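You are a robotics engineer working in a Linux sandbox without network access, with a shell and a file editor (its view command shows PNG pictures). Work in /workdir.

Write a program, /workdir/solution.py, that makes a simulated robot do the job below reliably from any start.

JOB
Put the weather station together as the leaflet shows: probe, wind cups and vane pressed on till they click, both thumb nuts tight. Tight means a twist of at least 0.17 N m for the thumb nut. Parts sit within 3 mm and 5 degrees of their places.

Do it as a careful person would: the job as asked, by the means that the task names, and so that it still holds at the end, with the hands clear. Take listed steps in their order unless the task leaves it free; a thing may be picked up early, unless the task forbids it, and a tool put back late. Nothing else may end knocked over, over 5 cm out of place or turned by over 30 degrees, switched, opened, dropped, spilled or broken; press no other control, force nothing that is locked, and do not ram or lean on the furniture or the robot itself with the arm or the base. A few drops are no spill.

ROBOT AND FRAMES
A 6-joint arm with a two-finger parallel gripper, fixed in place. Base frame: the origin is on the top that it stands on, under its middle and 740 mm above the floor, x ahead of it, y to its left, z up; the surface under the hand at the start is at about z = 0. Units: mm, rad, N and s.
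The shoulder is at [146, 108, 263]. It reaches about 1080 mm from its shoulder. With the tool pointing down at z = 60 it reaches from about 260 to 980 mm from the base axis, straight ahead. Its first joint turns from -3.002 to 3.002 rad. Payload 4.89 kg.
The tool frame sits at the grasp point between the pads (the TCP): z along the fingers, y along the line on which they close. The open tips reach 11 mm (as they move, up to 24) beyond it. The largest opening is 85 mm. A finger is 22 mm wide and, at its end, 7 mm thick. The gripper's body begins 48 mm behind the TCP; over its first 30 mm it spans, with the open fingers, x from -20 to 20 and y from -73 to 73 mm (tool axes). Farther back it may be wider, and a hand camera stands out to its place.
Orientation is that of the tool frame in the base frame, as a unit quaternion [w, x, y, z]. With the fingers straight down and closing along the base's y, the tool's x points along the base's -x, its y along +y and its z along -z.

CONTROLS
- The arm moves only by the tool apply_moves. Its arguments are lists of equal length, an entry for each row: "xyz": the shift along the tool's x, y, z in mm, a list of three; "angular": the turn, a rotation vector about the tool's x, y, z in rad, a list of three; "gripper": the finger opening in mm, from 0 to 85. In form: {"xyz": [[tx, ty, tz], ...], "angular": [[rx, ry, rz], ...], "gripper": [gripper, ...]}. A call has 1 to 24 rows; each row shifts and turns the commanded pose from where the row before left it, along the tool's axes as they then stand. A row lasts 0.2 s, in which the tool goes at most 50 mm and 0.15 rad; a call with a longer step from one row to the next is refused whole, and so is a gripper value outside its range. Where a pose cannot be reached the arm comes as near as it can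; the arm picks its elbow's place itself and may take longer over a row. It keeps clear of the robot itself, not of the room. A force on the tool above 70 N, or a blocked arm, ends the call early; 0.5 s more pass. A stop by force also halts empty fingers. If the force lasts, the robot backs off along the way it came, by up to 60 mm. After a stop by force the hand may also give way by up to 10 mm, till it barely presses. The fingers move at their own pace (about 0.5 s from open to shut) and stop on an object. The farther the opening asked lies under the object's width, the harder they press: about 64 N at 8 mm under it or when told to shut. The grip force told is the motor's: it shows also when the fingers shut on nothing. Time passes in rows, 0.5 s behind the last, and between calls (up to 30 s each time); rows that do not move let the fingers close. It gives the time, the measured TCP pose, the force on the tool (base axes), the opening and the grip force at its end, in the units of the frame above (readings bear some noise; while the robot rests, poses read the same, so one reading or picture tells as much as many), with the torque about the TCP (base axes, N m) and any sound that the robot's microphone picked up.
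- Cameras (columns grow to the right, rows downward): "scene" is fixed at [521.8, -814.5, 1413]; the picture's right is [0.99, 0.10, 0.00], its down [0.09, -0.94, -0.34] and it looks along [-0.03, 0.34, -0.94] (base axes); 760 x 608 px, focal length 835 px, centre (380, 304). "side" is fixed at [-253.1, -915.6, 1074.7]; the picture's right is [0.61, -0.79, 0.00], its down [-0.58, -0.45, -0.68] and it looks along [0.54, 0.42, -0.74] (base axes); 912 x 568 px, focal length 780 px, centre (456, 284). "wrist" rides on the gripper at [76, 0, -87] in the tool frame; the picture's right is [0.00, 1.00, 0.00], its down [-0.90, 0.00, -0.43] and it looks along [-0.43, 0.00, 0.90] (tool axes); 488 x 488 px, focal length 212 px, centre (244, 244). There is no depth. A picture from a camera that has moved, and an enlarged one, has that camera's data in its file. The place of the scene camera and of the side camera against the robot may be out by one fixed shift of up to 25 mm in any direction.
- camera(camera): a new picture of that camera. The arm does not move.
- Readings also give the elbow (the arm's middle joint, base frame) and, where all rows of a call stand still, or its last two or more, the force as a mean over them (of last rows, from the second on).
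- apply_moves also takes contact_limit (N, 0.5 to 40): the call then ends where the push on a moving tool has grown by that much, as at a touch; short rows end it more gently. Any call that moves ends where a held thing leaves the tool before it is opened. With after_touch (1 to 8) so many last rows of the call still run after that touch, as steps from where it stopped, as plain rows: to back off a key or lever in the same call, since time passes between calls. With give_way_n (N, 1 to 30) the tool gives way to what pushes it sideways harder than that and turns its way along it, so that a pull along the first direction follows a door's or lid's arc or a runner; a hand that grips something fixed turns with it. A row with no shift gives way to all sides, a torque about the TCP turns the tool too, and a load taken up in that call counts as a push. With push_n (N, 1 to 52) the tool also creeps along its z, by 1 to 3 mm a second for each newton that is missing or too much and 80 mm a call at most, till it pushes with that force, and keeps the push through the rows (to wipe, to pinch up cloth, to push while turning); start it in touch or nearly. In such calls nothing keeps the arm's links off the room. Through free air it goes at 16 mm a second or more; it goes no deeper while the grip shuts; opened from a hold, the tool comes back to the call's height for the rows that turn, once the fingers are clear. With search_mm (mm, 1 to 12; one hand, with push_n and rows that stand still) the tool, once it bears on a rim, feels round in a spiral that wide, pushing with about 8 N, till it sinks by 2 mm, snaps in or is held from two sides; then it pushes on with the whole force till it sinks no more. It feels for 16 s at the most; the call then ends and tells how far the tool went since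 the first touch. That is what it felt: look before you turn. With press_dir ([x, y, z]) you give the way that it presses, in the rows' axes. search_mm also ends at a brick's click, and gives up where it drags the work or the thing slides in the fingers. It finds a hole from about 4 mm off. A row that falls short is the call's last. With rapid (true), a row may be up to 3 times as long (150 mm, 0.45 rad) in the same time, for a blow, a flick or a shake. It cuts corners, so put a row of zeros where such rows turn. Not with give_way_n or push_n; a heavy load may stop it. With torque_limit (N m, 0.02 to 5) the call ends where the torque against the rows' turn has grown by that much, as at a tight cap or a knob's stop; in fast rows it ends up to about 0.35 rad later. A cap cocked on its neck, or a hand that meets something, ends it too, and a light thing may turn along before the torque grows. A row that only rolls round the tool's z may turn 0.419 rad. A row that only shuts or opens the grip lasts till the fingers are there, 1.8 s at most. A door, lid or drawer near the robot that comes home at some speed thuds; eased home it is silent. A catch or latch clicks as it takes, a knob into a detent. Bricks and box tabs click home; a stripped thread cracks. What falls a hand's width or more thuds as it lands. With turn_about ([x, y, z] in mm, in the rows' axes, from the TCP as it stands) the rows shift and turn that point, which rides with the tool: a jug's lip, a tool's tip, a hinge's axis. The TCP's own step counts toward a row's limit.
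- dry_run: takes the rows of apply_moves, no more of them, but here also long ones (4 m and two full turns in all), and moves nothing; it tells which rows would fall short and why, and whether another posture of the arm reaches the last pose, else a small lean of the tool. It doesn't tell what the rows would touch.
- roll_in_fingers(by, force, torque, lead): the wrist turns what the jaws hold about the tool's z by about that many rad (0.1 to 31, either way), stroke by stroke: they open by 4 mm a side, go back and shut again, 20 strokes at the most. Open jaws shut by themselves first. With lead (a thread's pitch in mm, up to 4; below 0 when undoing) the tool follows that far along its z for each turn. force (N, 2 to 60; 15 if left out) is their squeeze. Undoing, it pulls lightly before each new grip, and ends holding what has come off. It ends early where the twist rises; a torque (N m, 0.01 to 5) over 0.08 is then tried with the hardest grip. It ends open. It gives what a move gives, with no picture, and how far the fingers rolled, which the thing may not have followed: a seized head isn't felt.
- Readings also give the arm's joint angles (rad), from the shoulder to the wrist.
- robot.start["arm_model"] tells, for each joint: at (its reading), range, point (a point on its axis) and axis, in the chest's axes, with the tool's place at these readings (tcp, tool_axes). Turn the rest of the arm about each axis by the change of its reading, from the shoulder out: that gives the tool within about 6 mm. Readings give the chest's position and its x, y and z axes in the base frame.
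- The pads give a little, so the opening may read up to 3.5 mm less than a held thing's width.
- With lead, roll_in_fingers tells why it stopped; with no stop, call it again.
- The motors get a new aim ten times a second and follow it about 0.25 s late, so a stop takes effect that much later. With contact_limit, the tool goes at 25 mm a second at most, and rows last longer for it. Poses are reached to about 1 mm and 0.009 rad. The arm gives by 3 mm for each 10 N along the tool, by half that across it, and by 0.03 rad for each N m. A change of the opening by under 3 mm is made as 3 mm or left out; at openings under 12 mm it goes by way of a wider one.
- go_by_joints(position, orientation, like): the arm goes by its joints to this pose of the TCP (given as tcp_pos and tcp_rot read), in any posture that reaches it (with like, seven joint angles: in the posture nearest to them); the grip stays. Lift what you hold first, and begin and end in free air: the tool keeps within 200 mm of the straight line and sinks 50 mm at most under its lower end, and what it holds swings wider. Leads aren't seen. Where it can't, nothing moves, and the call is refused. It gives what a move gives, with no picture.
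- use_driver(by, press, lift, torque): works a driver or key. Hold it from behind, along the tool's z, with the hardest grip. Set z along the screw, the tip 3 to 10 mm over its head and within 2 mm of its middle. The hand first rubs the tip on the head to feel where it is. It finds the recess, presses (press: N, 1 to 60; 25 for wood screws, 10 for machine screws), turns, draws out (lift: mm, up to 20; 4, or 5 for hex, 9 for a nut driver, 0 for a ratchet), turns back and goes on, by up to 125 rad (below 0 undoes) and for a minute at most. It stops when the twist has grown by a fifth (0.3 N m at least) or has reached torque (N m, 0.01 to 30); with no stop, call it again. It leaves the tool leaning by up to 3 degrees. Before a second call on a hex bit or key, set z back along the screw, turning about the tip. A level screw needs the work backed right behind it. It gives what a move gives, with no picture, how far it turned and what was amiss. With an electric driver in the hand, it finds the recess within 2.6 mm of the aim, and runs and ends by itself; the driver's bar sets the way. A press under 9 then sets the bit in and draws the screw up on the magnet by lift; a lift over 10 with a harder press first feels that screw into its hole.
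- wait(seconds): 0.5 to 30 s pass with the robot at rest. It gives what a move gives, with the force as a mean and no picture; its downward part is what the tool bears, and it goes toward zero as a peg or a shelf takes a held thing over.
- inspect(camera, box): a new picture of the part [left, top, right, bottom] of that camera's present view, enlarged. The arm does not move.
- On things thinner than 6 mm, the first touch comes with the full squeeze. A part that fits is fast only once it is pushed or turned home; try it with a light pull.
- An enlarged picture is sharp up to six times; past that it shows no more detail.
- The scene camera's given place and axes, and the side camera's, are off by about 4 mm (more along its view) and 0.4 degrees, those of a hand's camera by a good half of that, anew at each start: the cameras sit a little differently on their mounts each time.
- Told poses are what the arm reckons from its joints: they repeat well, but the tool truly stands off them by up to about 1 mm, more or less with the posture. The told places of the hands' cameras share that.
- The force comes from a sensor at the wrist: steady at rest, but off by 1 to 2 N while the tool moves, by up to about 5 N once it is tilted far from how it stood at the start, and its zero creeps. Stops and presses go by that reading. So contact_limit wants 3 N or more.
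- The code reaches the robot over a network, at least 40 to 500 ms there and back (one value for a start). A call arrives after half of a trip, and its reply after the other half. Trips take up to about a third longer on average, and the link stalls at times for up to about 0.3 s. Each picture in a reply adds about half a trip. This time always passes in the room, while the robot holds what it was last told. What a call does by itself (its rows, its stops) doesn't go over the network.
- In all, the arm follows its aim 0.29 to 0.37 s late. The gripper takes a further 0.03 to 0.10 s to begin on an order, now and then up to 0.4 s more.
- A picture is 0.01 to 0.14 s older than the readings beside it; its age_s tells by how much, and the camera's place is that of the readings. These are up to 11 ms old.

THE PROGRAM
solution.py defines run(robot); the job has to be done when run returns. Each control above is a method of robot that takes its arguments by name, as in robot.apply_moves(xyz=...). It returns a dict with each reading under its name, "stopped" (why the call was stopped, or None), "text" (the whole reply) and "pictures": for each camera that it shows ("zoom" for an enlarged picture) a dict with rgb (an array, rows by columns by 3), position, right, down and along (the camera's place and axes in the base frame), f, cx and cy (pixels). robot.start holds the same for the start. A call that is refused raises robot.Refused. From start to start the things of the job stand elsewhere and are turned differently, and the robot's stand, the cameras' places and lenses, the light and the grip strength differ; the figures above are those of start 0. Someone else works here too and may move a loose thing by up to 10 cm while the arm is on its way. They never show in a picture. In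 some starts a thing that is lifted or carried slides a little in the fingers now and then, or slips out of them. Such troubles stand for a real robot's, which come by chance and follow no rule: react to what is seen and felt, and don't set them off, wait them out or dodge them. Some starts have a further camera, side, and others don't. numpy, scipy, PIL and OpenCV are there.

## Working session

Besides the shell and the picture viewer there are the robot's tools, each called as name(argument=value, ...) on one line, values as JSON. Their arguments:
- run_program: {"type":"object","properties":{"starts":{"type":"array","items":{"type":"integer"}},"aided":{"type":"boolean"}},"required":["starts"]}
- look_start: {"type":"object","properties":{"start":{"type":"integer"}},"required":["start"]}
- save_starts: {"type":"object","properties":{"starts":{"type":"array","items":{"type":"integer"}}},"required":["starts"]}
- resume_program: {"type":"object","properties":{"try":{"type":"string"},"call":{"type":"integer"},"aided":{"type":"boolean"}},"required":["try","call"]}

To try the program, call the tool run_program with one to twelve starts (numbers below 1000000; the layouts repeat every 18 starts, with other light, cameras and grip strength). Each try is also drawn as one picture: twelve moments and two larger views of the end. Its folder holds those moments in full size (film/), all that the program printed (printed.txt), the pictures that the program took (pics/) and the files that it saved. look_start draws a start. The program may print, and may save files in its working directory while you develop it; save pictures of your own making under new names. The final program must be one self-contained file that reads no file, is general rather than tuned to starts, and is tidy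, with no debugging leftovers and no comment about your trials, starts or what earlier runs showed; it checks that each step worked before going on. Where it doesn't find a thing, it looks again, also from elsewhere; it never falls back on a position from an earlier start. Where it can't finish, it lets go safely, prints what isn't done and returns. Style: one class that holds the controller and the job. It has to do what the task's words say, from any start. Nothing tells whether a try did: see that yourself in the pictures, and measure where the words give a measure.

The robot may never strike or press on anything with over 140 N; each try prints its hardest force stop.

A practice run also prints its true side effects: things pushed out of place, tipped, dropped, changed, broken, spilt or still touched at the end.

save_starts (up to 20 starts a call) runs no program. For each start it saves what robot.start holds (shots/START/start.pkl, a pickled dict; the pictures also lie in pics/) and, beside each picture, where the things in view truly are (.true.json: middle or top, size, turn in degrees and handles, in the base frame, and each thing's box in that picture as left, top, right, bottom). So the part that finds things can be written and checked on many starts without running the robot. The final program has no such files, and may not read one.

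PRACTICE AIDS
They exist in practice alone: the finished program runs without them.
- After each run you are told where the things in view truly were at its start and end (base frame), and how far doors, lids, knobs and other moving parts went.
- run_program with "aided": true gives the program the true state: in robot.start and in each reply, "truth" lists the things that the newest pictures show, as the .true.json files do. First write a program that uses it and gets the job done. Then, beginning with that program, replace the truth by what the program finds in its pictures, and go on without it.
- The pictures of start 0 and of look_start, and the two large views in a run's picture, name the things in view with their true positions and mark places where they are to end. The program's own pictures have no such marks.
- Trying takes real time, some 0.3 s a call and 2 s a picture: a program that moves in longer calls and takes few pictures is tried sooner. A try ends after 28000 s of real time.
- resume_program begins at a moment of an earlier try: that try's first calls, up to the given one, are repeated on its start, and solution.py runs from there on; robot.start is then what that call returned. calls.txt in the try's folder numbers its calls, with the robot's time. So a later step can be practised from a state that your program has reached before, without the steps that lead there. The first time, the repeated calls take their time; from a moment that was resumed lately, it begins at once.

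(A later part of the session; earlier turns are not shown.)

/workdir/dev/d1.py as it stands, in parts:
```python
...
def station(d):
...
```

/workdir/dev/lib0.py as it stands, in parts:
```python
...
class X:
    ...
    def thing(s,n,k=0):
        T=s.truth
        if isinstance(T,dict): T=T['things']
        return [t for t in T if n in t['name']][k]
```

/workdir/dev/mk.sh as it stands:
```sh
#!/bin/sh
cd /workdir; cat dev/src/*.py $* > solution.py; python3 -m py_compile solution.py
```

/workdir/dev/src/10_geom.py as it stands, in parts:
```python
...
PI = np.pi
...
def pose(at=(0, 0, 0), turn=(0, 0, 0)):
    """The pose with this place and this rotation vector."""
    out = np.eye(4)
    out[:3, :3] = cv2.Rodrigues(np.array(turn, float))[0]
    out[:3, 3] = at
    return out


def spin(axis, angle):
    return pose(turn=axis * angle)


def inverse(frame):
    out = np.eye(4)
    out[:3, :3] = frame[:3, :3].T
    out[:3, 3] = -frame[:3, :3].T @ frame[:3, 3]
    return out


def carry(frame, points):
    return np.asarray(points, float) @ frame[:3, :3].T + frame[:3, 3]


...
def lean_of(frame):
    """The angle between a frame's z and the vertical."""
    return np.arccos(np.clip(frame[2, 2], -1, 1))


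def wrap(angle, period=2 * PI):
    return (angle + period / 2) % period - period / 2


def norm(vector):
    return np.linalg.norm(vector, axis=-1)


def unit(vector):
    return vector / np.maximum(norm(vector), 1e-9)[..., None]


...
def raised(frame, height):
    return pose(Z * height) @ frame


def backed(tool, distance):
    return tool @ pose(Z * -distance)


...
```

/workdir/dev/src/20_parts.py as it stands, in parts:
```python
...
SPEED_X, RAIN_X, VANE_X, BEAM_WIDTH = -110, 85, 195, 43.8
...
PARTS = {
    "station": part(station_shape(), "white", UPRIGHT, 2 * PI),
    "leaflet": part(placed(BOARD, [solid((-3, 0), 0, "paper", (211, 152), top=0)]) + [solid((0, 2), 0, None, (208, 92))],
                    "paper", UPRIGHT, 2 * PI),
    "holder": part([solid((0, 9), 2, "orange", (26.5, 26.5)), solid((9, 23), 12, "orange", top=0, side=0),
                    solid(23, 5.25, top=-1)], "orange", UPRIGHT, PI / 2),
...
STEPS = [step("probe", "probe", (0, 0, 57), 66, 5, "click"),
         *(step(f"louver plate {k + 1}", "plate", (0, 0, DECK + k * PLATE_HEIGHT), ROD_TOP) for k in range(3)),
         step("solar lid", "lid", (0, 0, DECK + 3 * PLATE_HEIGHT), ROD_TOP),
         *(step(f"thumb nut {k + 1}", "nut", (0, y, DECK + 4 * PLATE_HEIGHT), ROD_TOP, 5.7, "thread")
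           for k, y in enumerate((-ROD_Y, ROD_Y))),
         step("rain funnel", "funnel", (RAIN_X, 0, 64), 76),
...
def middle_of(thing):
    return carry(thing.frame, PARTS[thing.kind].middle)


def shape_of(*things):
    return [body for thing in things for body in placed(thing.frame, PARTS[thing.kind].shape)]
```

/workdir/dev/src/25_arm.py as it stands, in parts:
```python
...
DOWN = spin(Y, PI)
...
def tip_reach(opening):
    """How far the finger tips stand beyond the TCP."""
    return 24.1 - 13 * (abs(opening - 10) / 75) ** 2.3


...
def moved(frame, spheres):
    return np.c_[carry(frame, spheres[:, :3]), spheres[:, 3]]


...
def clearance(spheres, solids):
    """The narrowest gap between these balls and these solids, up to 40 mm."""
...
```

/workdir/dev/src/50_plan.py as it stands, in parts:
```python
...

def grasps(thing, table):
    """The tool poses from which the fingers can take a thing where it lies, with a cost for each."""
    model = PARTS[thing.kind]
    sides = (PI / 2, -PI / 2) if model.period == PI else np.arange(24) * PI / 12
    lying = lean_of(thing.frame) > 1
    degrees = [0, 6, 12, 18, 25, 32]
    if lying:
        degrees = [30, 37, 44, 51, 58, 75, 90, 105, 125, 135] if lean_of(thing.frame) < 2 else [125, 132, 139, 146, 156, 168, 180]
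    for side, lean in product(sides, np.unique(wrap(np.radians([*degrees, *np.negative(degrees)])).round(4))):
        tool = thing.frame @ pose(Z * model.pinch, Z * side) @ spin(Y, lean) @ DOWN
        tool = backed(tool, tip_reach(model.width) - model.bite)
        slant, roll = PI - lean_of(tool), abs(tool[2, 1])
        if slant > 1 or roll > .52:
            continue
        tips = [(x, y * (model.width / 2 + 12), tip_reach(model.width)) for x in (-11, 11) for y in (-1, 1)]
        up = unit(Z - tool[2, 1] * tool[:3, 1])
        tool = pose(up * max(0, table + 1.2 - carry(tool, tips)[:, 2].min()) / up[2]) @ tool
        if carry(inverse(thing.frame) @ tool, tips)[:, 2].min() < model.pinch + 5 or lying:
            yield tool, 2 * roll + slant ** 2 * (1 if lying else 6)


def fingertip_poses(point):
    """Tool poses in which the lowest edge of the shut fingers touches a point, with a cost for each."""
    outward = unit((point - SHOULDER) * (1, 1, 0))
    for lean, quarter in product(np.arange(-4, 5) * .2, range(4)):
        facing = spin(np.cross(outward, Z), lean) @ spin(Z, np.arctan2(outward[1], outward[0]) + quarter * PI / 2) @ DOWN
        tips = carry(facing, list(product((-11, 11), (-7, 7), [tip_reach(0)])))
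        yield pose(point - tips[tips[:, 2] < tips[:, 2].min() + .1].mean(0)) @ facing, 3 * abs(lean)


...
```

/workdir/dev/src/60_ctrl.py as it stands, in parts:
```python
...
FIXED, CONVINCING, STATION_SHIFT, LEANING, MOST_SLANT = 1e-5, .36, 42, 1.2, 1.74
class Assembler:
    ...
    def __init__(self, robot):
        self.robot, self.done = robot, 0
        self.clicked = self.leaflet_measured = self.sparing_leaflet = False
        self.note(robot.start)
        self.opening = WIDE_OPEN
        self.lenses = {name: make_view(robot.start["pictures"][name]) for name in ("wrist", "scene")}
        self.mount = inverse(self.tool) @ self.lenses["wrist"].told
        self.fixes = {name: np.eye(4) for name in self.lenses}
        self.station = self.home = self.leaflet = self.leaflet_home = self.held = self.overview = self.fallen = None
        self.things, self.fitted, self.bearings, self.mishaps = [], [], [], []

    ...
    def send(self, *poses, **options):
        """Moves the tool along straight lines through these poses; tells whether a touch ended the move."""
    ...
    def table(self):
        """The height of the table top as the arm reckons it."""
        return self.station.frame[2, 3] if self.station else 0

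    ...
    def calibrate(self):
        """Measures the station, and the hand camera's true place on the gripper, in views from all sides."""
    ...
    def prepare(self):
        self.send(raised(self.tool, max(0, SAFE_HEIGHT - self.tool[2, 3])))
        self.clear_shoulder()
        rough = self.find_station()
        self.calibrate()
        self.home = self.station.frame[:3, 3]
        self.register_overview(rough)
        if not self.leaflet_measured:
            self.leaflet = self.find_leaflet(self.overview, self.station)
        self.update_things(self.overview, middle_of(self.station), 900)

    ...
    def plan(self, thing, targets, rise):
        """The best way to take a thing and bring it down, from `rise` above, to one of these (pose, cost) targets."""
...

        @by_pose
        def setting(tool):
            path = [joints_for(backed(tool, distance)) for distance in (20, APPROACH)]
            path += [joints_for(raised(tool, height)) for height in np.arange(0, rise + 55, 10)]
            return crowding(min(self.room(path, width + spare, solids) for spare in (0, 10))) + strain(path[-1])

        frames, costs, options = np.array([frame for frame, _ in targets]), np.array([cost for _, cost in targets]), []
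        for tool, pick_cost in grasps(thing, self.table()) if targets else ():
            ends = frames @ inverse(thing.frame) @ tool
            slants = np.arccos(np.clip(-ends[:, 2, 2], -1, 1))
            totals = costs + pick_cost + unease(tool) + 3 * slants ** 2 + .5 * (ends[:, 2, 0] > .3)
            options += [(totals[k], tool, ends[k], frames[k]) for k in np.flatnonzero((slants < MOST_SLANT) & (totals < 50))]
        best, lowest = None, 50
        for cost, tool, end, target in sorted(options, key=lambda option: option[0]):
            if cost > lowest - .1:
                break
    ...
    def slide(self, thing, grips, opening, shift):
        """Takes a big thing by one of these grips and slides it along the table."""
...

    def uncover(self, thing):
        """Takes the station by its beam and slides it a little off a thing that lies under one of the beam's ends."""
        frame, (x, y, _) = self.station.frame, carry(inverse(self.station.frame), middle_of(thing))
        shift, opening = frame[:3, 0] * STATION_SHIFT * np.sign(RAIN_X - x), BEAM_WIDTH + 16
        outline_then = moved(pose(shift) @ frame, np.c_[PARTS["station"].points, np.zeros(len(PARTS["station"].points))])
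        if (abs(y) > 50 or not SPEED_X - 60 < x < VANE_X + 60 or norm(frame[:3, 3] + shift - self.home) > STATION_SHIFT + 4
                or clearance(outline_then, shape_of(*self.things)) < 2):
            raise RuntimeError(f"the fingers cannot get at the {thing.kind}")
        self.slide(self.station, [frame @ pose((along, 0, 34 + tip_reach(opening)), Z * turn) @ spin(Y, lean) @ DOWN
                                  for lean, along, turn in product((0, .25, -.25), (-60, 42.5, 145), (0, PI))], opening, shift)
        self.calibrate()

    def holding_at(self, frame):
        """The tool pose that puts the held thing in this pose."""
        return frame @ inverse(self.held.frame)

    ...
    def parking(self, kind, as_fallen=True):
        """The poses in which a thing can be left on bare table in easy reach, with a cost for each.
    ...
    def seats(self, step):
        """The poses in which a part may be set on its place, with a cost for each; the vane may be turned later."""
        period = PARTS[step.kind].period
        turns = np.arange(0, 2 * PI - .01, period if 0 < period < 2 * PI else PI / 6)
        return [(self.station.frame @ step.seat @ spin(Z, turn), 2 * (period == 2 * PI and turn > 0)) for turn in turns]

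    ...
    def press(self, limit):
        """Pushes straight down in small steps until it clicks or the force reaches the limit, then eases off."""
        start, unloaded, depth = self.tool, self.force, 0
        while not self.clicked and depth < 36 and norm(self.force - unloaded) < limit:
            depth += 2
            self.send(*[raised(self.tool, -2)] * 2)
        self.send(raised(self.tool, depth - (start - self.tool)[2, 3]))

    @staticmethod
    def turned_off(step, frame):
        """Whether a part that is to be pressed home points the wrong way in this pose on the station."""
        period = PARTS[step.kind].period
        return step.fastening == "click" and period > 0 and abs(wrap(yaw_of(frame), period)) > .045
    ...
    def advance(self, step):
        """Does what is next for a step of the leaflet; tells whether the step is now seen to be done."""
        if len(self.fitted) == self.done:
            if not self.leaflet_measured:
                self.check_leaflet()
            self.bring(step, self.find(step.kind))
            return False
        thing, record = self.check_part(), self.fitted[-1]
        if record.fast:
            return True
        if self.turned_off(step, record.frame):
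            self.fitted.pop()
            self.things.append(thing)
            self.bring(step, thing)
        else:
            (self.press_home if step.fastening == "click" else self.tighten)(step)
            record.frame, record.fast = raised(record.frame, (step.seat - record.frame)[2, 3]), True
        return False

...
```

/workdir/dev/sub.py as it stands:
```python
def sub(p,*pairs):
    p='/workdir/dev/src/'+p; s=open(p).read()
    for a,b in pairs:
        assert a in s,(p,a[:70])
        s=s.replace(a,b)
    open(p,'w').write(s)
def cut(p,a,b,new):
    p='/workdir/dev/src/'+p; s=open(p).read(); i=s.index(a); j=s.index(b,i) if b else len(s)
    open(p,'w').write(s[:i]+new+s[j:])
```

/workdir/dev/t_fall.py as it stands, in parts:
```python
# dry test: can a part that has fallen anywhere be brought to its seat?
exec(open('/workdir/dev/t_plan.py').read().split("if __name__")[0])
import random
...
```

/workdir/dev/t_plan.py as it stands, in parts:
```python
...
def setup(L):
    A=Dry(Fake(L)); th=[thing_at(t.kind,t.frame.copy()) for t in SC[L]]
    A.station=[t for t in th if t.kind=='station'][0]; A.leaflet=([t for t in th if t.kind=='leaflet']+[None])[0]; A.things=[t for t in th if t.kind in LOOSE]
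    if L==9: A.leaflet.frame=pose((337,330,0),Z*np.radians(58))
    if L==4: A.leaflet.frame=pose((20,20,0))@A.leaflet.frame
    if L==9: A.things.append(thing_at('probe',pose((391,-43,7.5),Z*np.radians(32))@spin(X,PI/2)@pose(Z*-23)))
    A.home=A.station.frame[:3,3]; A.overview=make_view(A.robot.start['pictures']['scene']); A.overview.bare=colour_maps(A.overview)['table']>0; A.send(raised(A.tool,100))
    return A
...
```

```bash
cd /workdir; python3 - <<'E'
exec(open('/workdir/dev/sub.py').read())
sub('dev/src/50_plan.py',
('''        if carry(inverse(thing.frame) @ tool, tips)[:, 2].min() < model.pinch + 5 or lying:
            yield''','''        if lying:
            deep = ((carry(tool, tips) - carry(thing.frame, Z * model.pinch)) @ up).min() < -3.5
        else:
            deep = carry(inverse(thing.frame) @ tool, tips)[:, 2].min() < model.pinch + 5
        if deep:
            yield'''))
sub('dev/src/60_ctrl.py',
('''            self.send(*[raised(self.tool, -2)] * 2)
        self.send(''','''            try:
                self.send(*[raised(self.tool, -2)] * 2)
            except RuntimeError:
                if self.clicked:
                    return
                raise
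        self.send('''),
('''        self.station = self.home = self.leaflet = self.leaflet_home = self.held = self.overview = self.fallen = None
''','''        self.station = self.leaflet = self.leaflet_home = self.held = self.overview = self.fallen = None
        self.station_shift = np.zeros(3)
'''),
('''        self.home = self.station.frame[:3, 3]
''',''),
('''        if record.fast:
            return True
''','''        if record.fast and norm(self.station_shift) > STATION_SHIFT + 1:
            self.slide_station(-self.station_shift)
            return False
        if record.fast:
            return True
'''))
cut('dev/src/60_ctrl.py','    def uncover(self, thing):','    def holding_at(','''    def slide_station(self, shift):
        """Takes the station by its beam and slides it along the table."""
        frame, points, opening = self.station.frame, PARTS["station"].points, BEAM_WIDTH + 16
        if clearance(moved(pose(shift) @ frame, np.c_[points, np.zeros(len(points))]), shape_of(*self.things)) < 2:
            raise RuntimeError("there is no room to slide the station")
        self.slide(self.station, [frame @ pose((along, 0, 34 + tip_reach(opening)), Z * turn) @ spin(Y, lean) @ DOWN
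                                  for lean, along, turn in product((0, .25, -.25), (-60, 42.5, 145), (0, PI))], opening, shift)
        self.station_shift = self.station_shift + shift
        self.calibrate()

    def uncover(self, thing):
        """Slides the station a little off a thing that lies under one of its beam's ends."""
        x, y, _ = carry(inverse(self.station.frame), middle_of(thing))
        if abs(y) > 50 or not SPEED_X - 85 < x < VANE_X + 85 or norm(self.station_shift) > 2.5 * STATION_SHIFT:
            raise RuntimeError(f"the fingers cannot get at the {thing.kind}")
        self.slide_station(self.station.frame[:3, 0] * STATION_SHIFT * np.sign(RAIN_X - x))

''')
E
sed -n '/def slide_station/,/def let_go/p' dev/src/60_ctrl.py; cat dev/sub.py; cat dev/t_plan.py
```

```text
def sub(p,*pairs):
    p='/workdir/dev/src/'+p; s=open(p).read()
    for a,b in pairs:
        assert a in s,(p,a[:70])
        s=s.replace(a,b)
    open(p,'w').write(s)
def cut(p,a,b,new):
    p='/workdir/dev/src/'+p; s=open(p).read(); i=s.index(a); j=s.index(b,i) if b else len(s)
    open(p,'w').write(s[:i]+new+s[j:])
exec(open('/workdir/dev/load.py').read())
SC=pickle.load(open('/workdir/dev/scenes.pkl','rb'))
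class Fake:
    Refused=KeyError
    def __init__(s,L): s.start=start(L)
class Dry(Assembler):
    def send(self,*poses,**o):
        self.tool=poses[-1]
        if o.get('contact_limit')==3: self.tool=raised(self.tool,10)
        j=joints_for(self.tool)
        if j is None: print('   unreachable',self.tool[:3,3].round())
        else: self.joints=j
        self.width=self.opening
        return o.get('contact_limit')==3
    def measure(self,*a,**k): return True
    def look_closely(self,t): pass
    def calibrate(self): pass
def setup(L):
    A=Dry(Fake(L)); th=[thing_at(t.kind,t.frame.copy()) for t in SC[L]]
    A.station=[t for t in th if t.kind=='station'][0]; A.leaflet=([t for t in th if t.kind=='leaflet']+[None])[0]; A.things=[t for t in th if t.kind in LOOSE]
    if L==9: A.leaflet.frame=pose((337,330,0),Z*np.radians(58))
    if L==4: A.leaflet.frame=pose((20,20,0))@A.leaflet.frame
    if L==9: A.things.append(thing_at('probe',pose((391,-43,7.5),Z*np.radians(32))@spin(X,PI/2)@pose(Z*-23)))
    A.home=A.station.frame[:3,3]; A.overview=make_view(A.robot.start['pictures']['scene']); A.overview.bare=colour_maps(A.overview)['table']>0; A.send(raised(A.tool,100))
    return A
if __name__=='__main__':
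  for L in eval(sys.argv[1]):
    A=setup(L); out=[]; t0=time.time()
    for st in STEPS:
        c=[t for t in A.things if t.kind==st.kind]
        if not c: out.append(f'{st.kind}:absent'); continue
        t=min(c,key=lambda t:remoteness(middle_of(t)))
        for k in range(3):
            if not A.look_down_at(np.append(middle_of(t)[:2],8),270,[A.station]): out.append(f'{st.kind}:NOLOOK')
            if lean_of(A.tool)<2.5: out.append(f'{st.kind}:oblique')
            p=A.plan(t,A.seats(st),st.rise)
            if p: break
            if A.plan(t,A.parking(t.kind),0): out.append(f'{st.kind}:PARK'); break
            m=middle_of(t)
            try: (A.drag(t) or A.uncover(t) or out.append('UNCOVER')); out.append(f'{st.kind}:DRAG{(middle_of(t)-m)[:2].round()}lean{np.degrees(PI-lean_of(A.tool)):.0f}')
            except RuntimeError as e: out.append(f'{st.kind}:STUCK {e}'); break
        if p:
            A.opening=A.width=p.opening
            if not A.travel(backed(t.frame@p.grasp,APPROACH)): out.append(f'{st.kind}:NOWAY')
            a,b=np.degrees(PI-lean_of(t.frame@p.grasp)),np.degrees(PI-lean_of(p.target@p.grasp))
            if a>7 or b>7: out.append(f'{st.kind}:{a:.0f}/{b:.0f}'+('' if st.kind not in('probe','vane') else '^' if (p.target@p.grasp)[2,0]>0 else 'v'))
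        A.things=[o for o in A.things if o is not t]
        if p:
            A.held=thing_at(t.kind,inverse(p.grasp)); A.opening=A.width=PARTS[t.kind].width
            if not A.travel(A.holding_at(raised(p.target,st.rise+15))): out.append(f'{st.kind}:NOCARRY')
            A.held=None
        A.fitted.append(thing_at(st.kind,st.seat))
    print(L,f'{time.time()-t0:.0f}s',' '.join(out),flush=True)Traceback (most recent call last):
  File "<stdin>", line 2, in <module>
  File "<string>", line 2, in sub
FileNotFoundError: [Errno 2] No such file or directory: '/workdir/dev/src/dev/src/50_plan.py'
```

```bash
cd /workdir; python3 - <<'E'
exec(open('/workdir/dev/sub.py').read())
sub('50_plan.py',
('''        if carry(inverse(thing.frame) @ tool, tips)[:, 2].min() < model.pinch + 5 or lying:
            yield''','''        if lying:
            deep = ((carry(tool, tips) - carry(thing.frame, Z * model.pinch)) @ up).min() < -3.5
        else:
            deep = carry(inverse(thing.frame) @ tool, tips)[:, 2].min() < model.pinch + 5
        if deep:
            yield'''))
sub('60_ctrl.py',
('''            self.send(*[raised(self.tool, -2)] * 2)
        self.send(''','''            try:
                self.send(*[raised(self.tool, -2)] * 2)
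            except RuntimeError:
                if self.clicked:
                    return
                raise
        self.send('''),
('''        self.station = self.home = self.leaflet = self.leaflet_home = self.held = self.overview = self.fallen = None
''','''        self.station = self.leaflet = self.leaflet_home = self.held = self.overview = self.fallen = None
        self.station_shift = np.zeros(3)
'''),
('''        self.home = self.station.frame[:3, 3]
''',''),
('''        if record.fast:
            return True
''','''        if record.fast and norm(self.station_shift) > STATION_SHIFT + 1:
            self.slide_station(-self.station_shift)
            return False
        if record.fast:
            return True
'''))
cut('60_ctrl.py','    def uncover(self, thing):','    def holding_at(','''    def slide_station(self, shift):
        """Takes the station by its beam and slides it along the table."""
        frame, points, opening = self.station.frame, PARTS["station"].points, BEAM_WIDTH + 16
        if clearance(moved(pose(shift) @ frame, np.c_[points, np.zeros(len(points))]), shape_of(*self.things)) < 2:
            raise RuntimeError("there is no room to slide the station")
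        self.slide(self.station, [frame @ pose((along, 0, 34 + tip_reach(opening)), Z * turn) @ spin(Y, lean) @ DOWN
                                  for lean, along, turn in product((0, .25, -.25), (-60, 42.5, 145), (0, PI))], opening, shift)
        self.station_shift = self.station_shift + shift
        self.calibrate()

    def uncover(self, thing):
        """Slides the station a little off a thing that lies under one of its beam's ends."""
        x, y, _ = carry(inverse(self.station.frame), middle_of(thing))
        if abs(y) > 50 or not SPEED_X - 85 < x < VANE_X + 85 or norm(self.station_shift) > 2.5 * STATION_SHIFT:
            raise RuntimeError(f"the fingers cannot get at the {thing.kind}")
        self.slide_station(self.station.frame[:3, 0] * STATION_SHIFT * np.sign(RAIN_X - x))

''')
E
grep -n 'home\b' dev/src/60_ctrl.py | head; sed -i 's/for k in range(3):/for k in range(4):/' dev/t_plan.py; python3 dev/t_plan.py "range(9)" > /tmp/a.txt & python3 dev/t_plan.py "range(9,18)"; wait; cat /tmp/a.txt
```

```text
21:        self.station = self.leaflet = self.leaflet_home = self.held = self.overview = self.fallen = None
289:                along, self.leaflet_home = self.leaflet.frame[:3, 0], self.leaflet.frame[:3, 3]
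290:                away = along * np.sign(along @ (self.leaflet_home - SHOULDER))
291:                self.slide_leaflet(self.leaflet_home + away * next((far for far in range(15, 120, 5) if gap(away * far) > 12), 120))
664:        """Whether a part that is to be pressed home points the wrong way in this pose on the station."""
726:    def press_home(self, step):
803:            (self.press_home if step.fastening == "click" else self.tighten)(step)
839:                return self.slide_leaflet(self.leaflet_home)
853:        if self.leaflet_home is not None:
9 9s probe:oblique UNCOVER probe:DRAG[0. 0.]lean0 probe:53/37v plate:DRAG[128. -25.]lean34 wheel:12/12 vane:54/44v
10 7s probe:DRAG[  25. -128.]lean11 probe:PARK vane:STUCK the fingers cannot get at the vane
11 8s probe:53/37v plate:12/12 wheel:12/12 vane:23/75^
12 7s probe:53/37v plate:32/32 vane:54/44v
13 7s probe:DRAG[128. -25.]lean0 probe:46/44v plate:18/18 vane:PARK
14 7s probe:46/44v vane:PARK
15 7s probe:53/37v lid:DRAG[-25. 128.]lean11 vane:54/44v
16 9s probe:PARK plate:12/12 plate:12/12 wheel:12/12 vane:40/58v
17 8s probe:PARK plate:25/25 lid:DRAG[  72. -108.]lean11 wheel:12/12 vane:11/90^
0 8s probe:53/37v plate:12/12 vane:23/75v
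1 6s probe:39/51^ vane:54/44v
2 7s probe:53/37v plate:DRAG[108. -72.]lean23 lid:12/12 vane:11/90^
3 8s probe:PARK plate:18/18 vane:40/58v
4 9s probe:53/37v plate:12/12 wheel:12/12 vane:47/51v
5 7s probe:PARK vane:PARK
6 8s probe:46/44v plate:DRAG[ 25. 128.]lean11 lid:18/18 nut:25/25 vane:54/44v
7 9s probe:PARK plate:12/12 wheel:12/12 vane:23/75^
8 7s probe:53/37v vane:23/75^
```

```bash
cd /workdir; grep -A8 '>pick vane' runs/027_start100/log.txt | cut -c1-200; cat > /tmp/q.py <<'E'
import sys; sys.argv=['x','[]']
exec(open('/workdir/dev/t_plan.py').read())
import inspect
src=open('/workdir/dev/src/50_plan.py').read()
g=src[src.index('def grasps'):src.index('def fingertip')]
def depth(t,tool):
    model=PARTS[t.kind]
    tips = [(x, y * (model.width / 2 + 12), tip_reach(model.width)) for x in (-11, 11) for y in (-1, 1)]
    up = unit(Z - tool[2, 1] * tool[:3, 1])
    ax=carry(inverse(tool)@t.frame,[Z*(model.pinch+a) for a in range(-15,16)])
    return ((carry(tool, tips) - carry(t.frame, Z * model.pinch)) @ up).min().round(1), ((abs(ax[:,0])<11)&(ax[:,2]<tip_reach(model.width))).sum()
for thr in (99,0,-1,-2,-3.5):
  exec(g.replace('< -3.5',f'< {thr}'))
  for L,kind in ((10,'probe'),(10,'vane'),(13,'probe'),(16,'probe'),(17,'probe'),(3,'probe'),(7,'probe')):
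    A=setup(L); t=[t for t in A.things if t.kind==kind][0]; st=[s for s in STEPS if s.kind==kind][0]
    p=A.plan(t,A.seats(st),st.rise); how='direct'
    if not p: p=A.plan(t,A.parking(kind),0); how='park'
    if p:
        tool=t.frame@p.grasp; print(thr,L,kind,how,'lean',np.degrees(PI-lean_of(tool)).round(),'roll',np.degrees(np.arcsin(tool[2,1])).round(),'depth',depth(t,tool))
    else: print(thr,L,kind,'none')
E
python3 /tmp/q.py
```

```text
>pick vane  #398
  fit81 measure 0.61 [1.22 0.08 0.01] [0.043 0.007 0.011] 
  #402 t1047.5 apply_moves {} z[846.8, 521.9, 53.7] F[-2.2, 2.1, -0.8] T[-0.22, -0.41, -0.32] w40.3 stop=stopped in row 1: the arm was blocked (forearm on something outside) {'the forearm leant on som
!pick RuntimeError('stopped in row 1: the arm was blocked (forearm on something outside); the commanded pose is now the measured one') tcp [847. 522.  54.] F [-2.2  2.1 -0.8]
>recover wind vane #402
  fit82 measure 0.70 [0.29 1.72 0.  ] [ 0.     0.    -0.023] 
  fit83 measure 0.67 [ 0.77 -2.39 -0.  ] [-0.     0.     0.007] 
>calibrate #410
  fit87 calibrate 0.63 [-1.52 -0.23  0.54] [ 0.    -0.     0.008] [-2.24   0.629 -3.684 -0.008 -0.004 -0.005]
--
>pick vane  #433
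  fit89 measure 0.62 [-1.56 -0.74 -0.04] [ 0.026 -0.009  0.003] 
  #437 t1126.8 apply_moves {} z[843.4, 519.4, 51.1] F[-2.0, 1.5, -0.7] T[-0.17, -0.38, -0.27] w39.9 stop=stopped in row 1: the arm was blocked (forearm on something outside) {'the forearm leant on som
!pick RuntimeError('stopped in row 1: the arm was blocked (forearm on something outside); the commanded pose is now the measured one') tcp [843. 519.  51.] F [-2.   1.5 -0.7]
>recover wind vane #437
  fit90 measure 0.70 [ 1.37  0.81 -0.  ] [ 0.     0.    -0.006] 
>check_leaflet #443
  leaflet [282.8 357.2] 55.3
>find vane #443
--
>pick vane  #447
  fit92 measure 0.65 [-0.81 -0.08 -0.02] [ 0.017 -0.011  0.002] 
  fit93 refit 0.75 [-0.92  0.35  0.86] [-0.003  0.002  0.013] 
  width 21.3 lean 33.0
>set_on wind vane  #458
>check_station wind vane  #458
  fit94 measure 0.30 [ 0.87 -0.21 -0.  ] [-0.  0.  0.] 
  fit95 measure 0.60 [ 1.36 -1.28 -0.  ] [-0.  0. -0.] 
  fit96 refit 0.77 [ 2.64  0.95 -1.02] [0.002 0.017 0.009] 
--
>pick vane  #472
  fit99 measure 0.53 [ 0.56  0.15 -0.  ] [-0.     0.     0.003] 
  fit100 refit 0.56 [0.85 0.81 0.29] [-0.017  0.004  0.   ] 
  width 22.0 lean 0.0
>set_on wind vane  #484
>check_station wind vane  #484
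  fit101 measure 0.62 [-1.57  0.46 -0.  ] [-0. -0.  0.] 
  fit102 refit 0.66 [-1.74 -1.2   1.14] [ 0.021 -0.013  0.01 ] 
  fit103 refit 0.13 [-0.  0. -0.] [ 0. -0. -0.] 
99 10 probe park lean 21.0 roll 15.0 depth (np.float64(-1.3), np.int64(6))
99 10 vane direct lean 32.0 roll 23.0 depth (np.float64(-1.2), np.int64(1))
99 13 probe direct lean 53.0 roll -30.0 depth (np.float64(4.0), np.int64(0))
99 16 probe direct lean 35.0 roll 15.0 depth (np.float64(-1.3), np.int64(3))
99 17 probe direct lean 53.0 roll 30.0 depth (np.float64(4.0), np.int64(0))
99 3 probe direct lean 35.0 roll -15.0 depth (np.float64(-1.3), np.int64(3))
99 7 probe direct lean 48.0 roll 15.0 depth (np.float64(-1.3), np.int64(3))
0 10 probe park lean 21.0 roll 15.0 depth (np.float64(-1.3), np.int64(6))
0 10 vane direct lean 32.0 roll 23.0 depth (np.float64(-1.2), np.int64(1))
0 13 probe direct lean 41.0 roll -15.0 depth (np.float64(-1.3), np.int64(2))
0 16 probe direct lean 35.0 roll 15.0 depth (np.float64(-1.3), np.int64(3))
0 17 probe direct lean 41.0 roll 15.0 depth (np.float64(-1.3), np.int64(2))
0 3 probe direct lean 35.0 roll -15.0 depth (np.float64(-1.3), np.int64(3))
0 7 probe direct lean 48.0 roll 15.0 depth (np.float64(-1.3), np.int64(3))
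-1 10 probe park lean 21.0 roll 15.0 depth (np.float64(-1.3), np.int64(6))
-1 10 vane direct lean 32.0 roll 23.0 depth (np.float64(-1.2), np.int64(1))
-1 13 probe direct lean 41.0 roll -15.0 depth (np.float64(-1.3), np.int64(2))
-1 16 probe direct lean 35.0 roll 15.0 depth (np.float64(-1.3), np.int64(3))
-1 17 probe direct lean 41.0 roll 15.0 depth (np.float64(-1.3), np.int64(2))
-1 3 probe direct lean 35.0 roll -15.0 depth (np.float64(-1.3), np.int64(3))
-1 7 probe direct lean 48.0 roll 15.0 depth (np.float64(-1.3), np.int64(3))
-2 10 probe none
-2 10 vane none
-2 13 probe none
-2 16 probe park lean 0.0 roll 0.0 depth (np.float64(-6.3), np.int64(22))
-2 17 probe park lean 0.0 roll 0.0 depth (np.float64(-6.3), np.int64(22))
-2 3 probe park lean 15.0 roll 0.0 depth (np.float64(-6.3), np.int64(23))
-2 7 probe park lean 0.0 roll 0.0 depth (np.float64(-6.3), np.int64(22))
-3.5 10 probe none
-3.5 10 vane none
-3.5 13 probe none
-3.5 16 probe park lean 0.0 roll 0.0 depth (np.float64(-6.3), np.int64(22))
-3.5 17 probe park lean 0.0 roll 0.0 depth (np.float64(-6.3), np.int64(22))
-3.5 3 probe park lean 15.0 roll 0.0 depth (np.float64(-6.3), np.int64(23))
-3.5 7 probe park lean 0.0 roll 0.0 depth (np.float64(-6.3), np.int64(22))
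```

```bash
cd /workdir; python3 - <<'E'
exec(open('/workdir/dev/sub.py').read())
cut('50_plan.py','def grasps(','def fingertip_poses','''def grasps(thing, table, firm):
    """The tool poses from which the fingers can take a thing where it lies, with a cost for each.

    The pads reach past the axis of a lying thing; for a firm grasp they reach well past it.
    """
    model, lying = PARTS[thing.kind], lean_of(thing.frame) > 1
    sides = (PI / 2, -PI / 2) if model.period == PI else np.arange(0, 2 * PI, PI / (24 if lying else 12))
    degrees = [0, 6, 12, 18, 25, 32]
    if lying:
        degrees = [30, 37, 44, 51, 58, 75, 90, 105, 125, 135]
    if lean_of(thing.frame) > 2:
        degrees = [125, 132, 139, 146, 156, 168, 180]
    tips = [(x, y * (model.width / 2 + 12), tip_reach(model.width)) for x in (-11, 11) for y in (-1, 1)]
    for side, lean in product(sides, np.unique(wrap(np.radians([*degrees, *np.negative(degrees)])).round(4))):
        tool = thing.frame @ pose(Z * model.pinch, Z * side) @ spin(Y, lean) @ DOWN
        tool = backed(tool, tip_reach(model.width) - model.bite)
        slant, roll = PI - lean_of(tool), abs(tool[2, 1])
        if slant > 1 or roll > .52:
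            continue
        up = unit(Z - tool[2, 1] * tool[:3, 1])
        tool = pose(up * max(0, table + 1.2 - carry(tool, tips)[:, 2].min()) / up[2]) @ tool
        depth = ((carry(thing.frame, Z * model.pinch) - carry(tool, tips)) @ up).max()
        if lying and depth > (3.5 if firm else 1):
            yield tool, 2 * roll + slant ** 2 + max(0, 6 - depth) / 2
        elif not lying and carry(inverse(thing.frame) @ tool, tips)[:, 2].min() < model.pinch + 5:
            yield tool, 2 * roll + 6 * slant ** 2


''')
sub('60_ctrl.py',('grasps(thing, self.table()) if targets','grasps(thing, self.table(), firm=rise > 0) if targets'))
E
python3 dev/t_plan.py "range(9)" > /tmp/a.txt & python3 dev/t_plan.py "range(9,18)"; wait; cat /tmp/a.txt;  python3 dev/t_fall.py "range(4)" 5 "(0,1,5,7,8,9)" > /tmp/a.txt &  python3 dev/t_fall.py "range(9,13)" 5 "(0,1,5,7,8,9)"; wait; cat /tmp/a.txt
```

```text
9 9s probe:oblique UNCOVER probe:DRAG[0. 0.]lean0 probe:53/37v plate:DRAG[128. -25.]lean34 wheel:12/12 vane:54/44v
10 6s probe:PARK vane:27/75^
11 8s probe:53/37v plate:12/12 wheel:12/12 vane:42/58v
12 7s probe:53/37v plate:32/32 vane:54/44v
13 7s probe:PARK plate:18/18 vane:17/90^
14 7s probe:53/37v vane:PARK
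15 8s probe:53/37v lid:DRAG[-25. 128.]lean11 vane:54/44v
16 10s probe:PARK plate:12/12 plate:12/12 wheel:12/12 vane:39/58v
17 8s probe:40/51v plate:25/25 lid:DRAG[  72. -108.]lean11 wheel:12/12 vane:7/90^
0 8s probe:53/37v plate:12/12 vane:42/58v
1 7s probe:39/51^ vane:54/44v
2 7s probe:53/37v plate:DRAG[108. -72.]lean23 lid:12/12 vane:11/90^
3 9s probe:PARK plate:18/18 vane:39/58v
4 9s probe:53/37v plate:12/12 wheel:12/12 vane:47/51v
5 7s probe:PARK vane:PARK
6 8s probe:53/37v plate:DRAG[ 25. 128.]lean11 lid:18/18 nut:25/25 vane:54/44v
7 9s probe:40/51v plate:12/12 wheel:12/12 vane:22/75^
8 7s probe:53/37v vane:22/75^
9 probe 90 [-168.  -11.] OK uncover 2s
9 plate 180 [-162.  -91.] OK park180 lean 2s
9 nut 180 [-95. 109.] OK park180 lean 169s
9 funnel 90 [236. 129.] OK 0s
9 wheel 0 [-118.   79.] OK 1s
9 vane 0 [212. -42.] OK 0s
10 probe 90 [-338.    9.] OK park90 2s
10 plate 180 [  1. 178.] OK lean 1s
10 nut 90 [ -45. -190.] OK lean 16s
10 funnel 90 [214. 128.] OK 0s
10 wheel 0 [-131. -131.] OK 0s
10 vane 0 [374.  79.] OK 0s
11 probe 90 [-192. -154.] OK 1s
11 plate 180 [-171.  -44.] OK park180 lean 4s
11 nut 180 [ 206. -106.] OK lean 151s
11 funnel 90 [232. -63.] OK 0s
11 wheel 0 [  95. -130.] OK 1s
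11 vane 0 [349. 115.] OK 0s
12 probe 90 [  70. -107.] OK park90 3s
12 plate 180 [ -36. -104.] OK lean 0s
Still running in the background as job /tmp/bash_jobs.1000/517febde2c2c (pid 2291).
```

```bash
cd /workdir; kill -- -$(cat /tmp/bash_jobs.1000/517febde2c2c/pid); cat /tmp/a.txt; python3 - <<'E'
exec(open('/workdir/dev/sub.py').read())
sub('50_plan.py',('''    sides = (PI / 2, -PI / 2) if model.period == PI else np.arange(0, 2 * PI, PI / (24 if lying else 12))
    degrees = [0, 6, 12, 18, 25, 32]
    if lying:
        degrees = [30, 37, 44, 51, 58, 75, 90, 105, 125, 135]
    if lean_of(thing.frame) > 2:
        degrees = [125, 132, 139, 146, 156, 168, 180]
''','''    sides, degrees = np.arange(24) * PI / 12, [0, 6, 12, 18, 25, 32]
    if lean_of(thing.frame) > 2:
        sides, degrees = sides[::2], [125, 132, 139, 146, 156, 168, 180]
    elif lying:
        sides, degrees = np.arange(48) * PI / 24, [30, 37, 44, 51, 58, 75, 90, 105, 125, 135]
    if model.period == PI:
        sides = (PI / 2, -PI / 2)
'''))
E
dev/mk.sh dev/hooks.py dev/e6.py
```

```text
0 probe 90 [-165. -123.] OK park90 2s
0 plate 180 [-198.  -54.] FAIL lean NOLOOK lean NOLOOK the fingers cannot get at NOLOOK the fingers cannot get at NOLOOK the fingers cannot get at NOLOOK the fingers cannot get at NOLOOK the fingers cannot get at 6s
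0 nut 90 [ 109. -206.] OK lean 17s
0 funnel 90 [318.  24.] OK 0s
0 wheel 0 [  58. -118.] OK 1s
0 vane 0 [277.  10.] OK 0s
1 probe 90 [   4. -123.] OK 1s
1 plate 180 [ -92. -142.] OK lean 1s
1 nut 90 [ -24. -138.] OK lean 11s
1 funnel 90 [  87. -104.] OK 0s
1 wheel 0 [   6. -132.] OK 0s
1 vane 0 [263. 149.] OK 1s
2 probe 90 [148. 144.] OK 0s
2 plate 180 [369.  98.] OK lean 1s
2 nut 90 [117. 109.] OK lean 11s
2 funnel 90 [ 17. -90.] OK park90 1s
2 wheel 0 [-216.  -30.] OK 0s
2 vane 0 [-297. -122.] OK 0s
3 probe 90 [ -74. -224.] OK 1s
3 plate 180 [ -99. -205.] OK lean 1s
3 nut 180 [ 79. -93.] OK lean 55s
3 funnel 90 [231. -86.] OK 0s
3 wheel 0 [284.  62.] OK 1s
3 vane 0 [217. 244.] OK 0s
```

run_program(starts=[135,136,121,125], aided=true)

```text
start 135: the program ran to its end; ended at 984 s after 502 calls; force stops 0; side effects: none; picture: runs/033_start135/film.png
truly, at the start (base frame, mm): weather station base middle [511.0, 78.0, 66.0], turned 44.0 degrees; louver plate middle [196.0, -58.0, 8.0], turned 39.0 degrees; louver plate middle [483.0, -115.0, 8.0], turned -15.0 degrees; louver plate middle [178.0, -402.0, 8.0], turned 76.0 degrees; solar lid middle [220.0, -268.0, 9.0], turned 56.0 degrees; rain funnel middle [520.0, 279.0, 30.0], turned -23.0 degrees; temperature probe middle [391.0, -43.0, 8.0], turned -148.0 degrees; thumb nut middle [283.0, -222.0, 7.0], turned -144.0 degrees; thumb nut middle [367.0, 120.0, 7.0], turned -51.0 degrees; wind cup wheel middle [887.0, 329.0, 25.0], turned 22.0 degrees; wind vane middle [756.0, 412.0, 14.0], turned 12.0 degrees; weather station leaflet middle [276.0, 298.0, 133.0], turned 56.0 degrees
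truly, at the end (base frame, mm): weather station base middle [537.0, 103.0, 66.0], turned 44.0 degrees; louver plate middle [507.0, 74.0, 96.0], turned 43.0 degrees; louver plate middle [507.0, 74.0, 64.0], turned 44.0 degrees; louver plate middle [506.0, 74.0, 80.0], turned 44.0 degrees; solar lid middle [507.0, 74.0, 113.0], turned -137.0 degrees; rain funnel middle [568.0, 133.0, 94.0], turned 21.0 degrees; temperature probe middle [507.0, 74.0, 80.0], turned -135.0 degrees; thumb nut middle [484.0, 97.0, 133.0], turned -102.0 degrees; thumb nut middle [529.0, 51.0, 133.0], turned -96.0 degrees; wind cup wheel middle [437.0, 7.0, 120.0], turned 44.0 degrees; wind vane middle [647.0, 209.0, 120.0], turned 43.0 degrees; weather station leaflet middle [275.0, 303.0, 133.0], turned 56.0 degrees
probe: no loose probe is to be seen
louver plate 3: the plate is no longer where it was
The weather station is assembled.

start 136: the program ran to its end; ended at 660 s after 367 calls; force stops 0; side effects: none; picture: runs/033_start136/film.png
truly, at the start (base frame, mm): weather station base middle [597.0, 160.0, 66.0], turned 45.0 degrees; louver plate middle [463.0, 218.0, 8.0], turned 67.0 degrees; louver plate middle [461.0, -112.0, 8.0], turned 35.0 degrees; louver plate middle [387.0, -275.0, 8.0], turned 123.0 degrees; solar lid middle [298.0, -205.0, 9.0], turned -123.0 degrees; rain funnel middle [659.0, 500.0, 30.0], turned -55.0 degrees; temperature probe middle [231.0, -211.0, 7.0], turned -171.0 degrees; thumb nut middle [673.0, -12.0, 7.0], turned 174.0 degrees; thumb nut middle [761.0, 411.0, 7.0], turned 23.0 degrees; wind cup wheel middle [790.0, 162.0, 25.0], turned 146.0 degrees; wind vane middle [879.0, 546.0, 14.0], turned -58.0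 degrees; weather station leaflet middle [280.0, 358.0, 133.0], turned 55.0 degrees
truly, at the end (base frame, mm): weather station base middle [597.0, 160.0, 66.0], turned 45.0 degrees; louver plate middle [567.0, 130.0, 64.0], turned 45.0 degrees; louver plate middle [567.0, 130.0, 80.0], turned 45.0 degrees; louver plate middle [567.0, 129.0, 96.0], turned -135.0 degrees; solar lid middle [567.0, 129.0, 113.0], turned -135.0 degrees; rain funnel middle [627.0, 190.0, 94.0], turned -130.0 degrees; temperature probe middle [567.0, 130.0, 81.0], turned -30.0 degrees; thumb nut middle [589.0, 107.0, 133.0], turned -140.0 degrees; thumb nut middle [544.0, 152.0, 133.0], turned -51.0 degrees; wind cup wheel middle [476.0, 55.0, 120.0], turned 165.0 degrees; wind vane middle [879.0, 546.0, 14.0], turned -58.0 degrees
wind vane: the fingers cannot get at the vane
wind vane: the fingers cannot get at the vane
wind vane: the fingers cannot get at the vane
wind vane: the fingers cannot get at the vane
Stopped: the wind vane could not be fitted. Not done: wind vane.

start 121: the program ran to its end; ended at 780 s after 461 calls; force stops 0; side effects: none; picture: runs/033_start121/film.png
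truly, at the start (base frame, mm): weather station base middle [567.0, 143.0, 66.0], turned 45.0 degrees; louver plate middle [273.0, -95.0, 8.0], turned 66.0 degrees; louver plate middle [629.0, 22.0, 8.0], turned 31.0 degrees; louver plate middle [417.0, -153.0, 8.0], turned -29.0 degrees; solar lid middle [250.0, -235.0, 9.0], turned 167.0 degrees; rain funnel middle [665.0, 482.0, 30.0], turned -124.0 degrees; temperature probe middle [417.0, -18.0, 8.0], turned -149.0 degrees; thumb nut middle [431.0, 235.0, 7.0], turned 9.0 degrees; thumb nut middle [741.0, 118.0, 7.0], turned -131.0 degrees; wind cup wheel middle [786.0, 326.0, 25.0], turned 56.0 degrees; wind vane middle [933.0, 414.0, 14.0], turned -169.0 degrees; probe holder middle [361.0, -7.0, 12.0], turned 45.0 degrees
truly, at the end (base frame, mm): weather station base middle [567.0, 143.0, 66.0], turned 45.0 degrees; louver plate middle [538.0, 114.0, 96.0], turned 45.0 degrees; louver plate middle [538.0, 113.0, 64.0], turned -135.0 degrees; louver plate middle [538.0, 113.0, 80.0], turned 45.0 degrees; solar lid middle [538.0, 113.0, 113.0], turned -135.0 degrees; rain funnel middle [598.0, 173.0, 94.0], turned -169.0 degrees; temperature probe middle [538.0, 113.0, 80.0], turned -179.0 degrees; thumb nut middle [560.0, 91.0, 133.0], turned -28.0 degrees; thumb nut middle [515.0, 136.0, 133.0], turned -115.0 degrees; wind cup wheel middle [469.0, 45.0, 120.0], turned 45.0 degrees; wind vane middle [675.0, 251.0, 120.0], turned 44.0 degrees; weather station leaflet middle [305.0, 339.0, 133.0], turned 45.0 degrees
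thumb nut 1: stopped in row 6: the held thing left the tool; the commanded pose is now the measured one
The weather station is assembled.

start 125: the program ran to its end; ended at 673 s after 435 calls; force stops 0; side effects: none; picture: runs/033_start125/film.png
truly, at the start (base frame, mm): weather station base middle [578.0, 155.0, 66.0], turned 50.0 degrees; louver plate middle [279.0, -91.0, 8.0], turned -52.0 degrees; louver plate middle [538.0, -57.0, 8.0], turned 119.0 degrees; louver plate middle [437.0, -167.0, 8.0], turned 147.0 degrees; solar lid middle [220.0, -235.0, 9.0], turned 141.0 degrees; rain funnel middle [789.0, 201.0, 30.0], turned 60.0 degrees; temperature probe middle [356.0, 73.0, 8.0], turned 115.0 degrees; thumb nut middle [453.0, 291.0, 7.0], turned 10.0 degrees; thumb nut middle [663.0, 96.0, 7.0], turned 41.0 degrees; wind cup wheel middle [870.0, 533.0, 25.0], turned -33.0 degrees; wind vane middle [811.0, 393.0, 14.0], turned 145.0 degrees; probe holder middle [361.0, -7.0, 12.0], turned 45.0 degrees
truly, at the end (base frame, mm): weather station base middle [578.0, 155.0, 66.0], turned 50.0 degrees; louver plate middle [550.0, 122.0, 96.0], turned 50.0 degrees; louver plate middle [551.0, 122.0, 64.0], turned 50.0 degrees; louver plate middle [550.0, 122.0, 80.0], turned -130.0 degrees; solar lid middle [550.0, 122.0, 113.0], turned -130.0 degrees; rain funnel middle [606.0, 187.0, 94.0], turned 110.0 degrees; temperature probe middle [551.0, 123.0, 80.0], turned -126.0 degrees; thumb nut middle [526.0, 143.0, 133.0], turned -60.0 degrees; thumb nut middle [575.0, 102.0, 133.0], turned -60.0 degrees; wind cup wheel middle [466.0, 41.0, 120.0], turned 170.0 degrees; wind vane middle [676.0, 272.0, 120.0], turned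 50.0 degrees; weather station leaflet middle [347.0, 410.0, 133.0], turned 50.0 degrees
The weather station is assembled.
```

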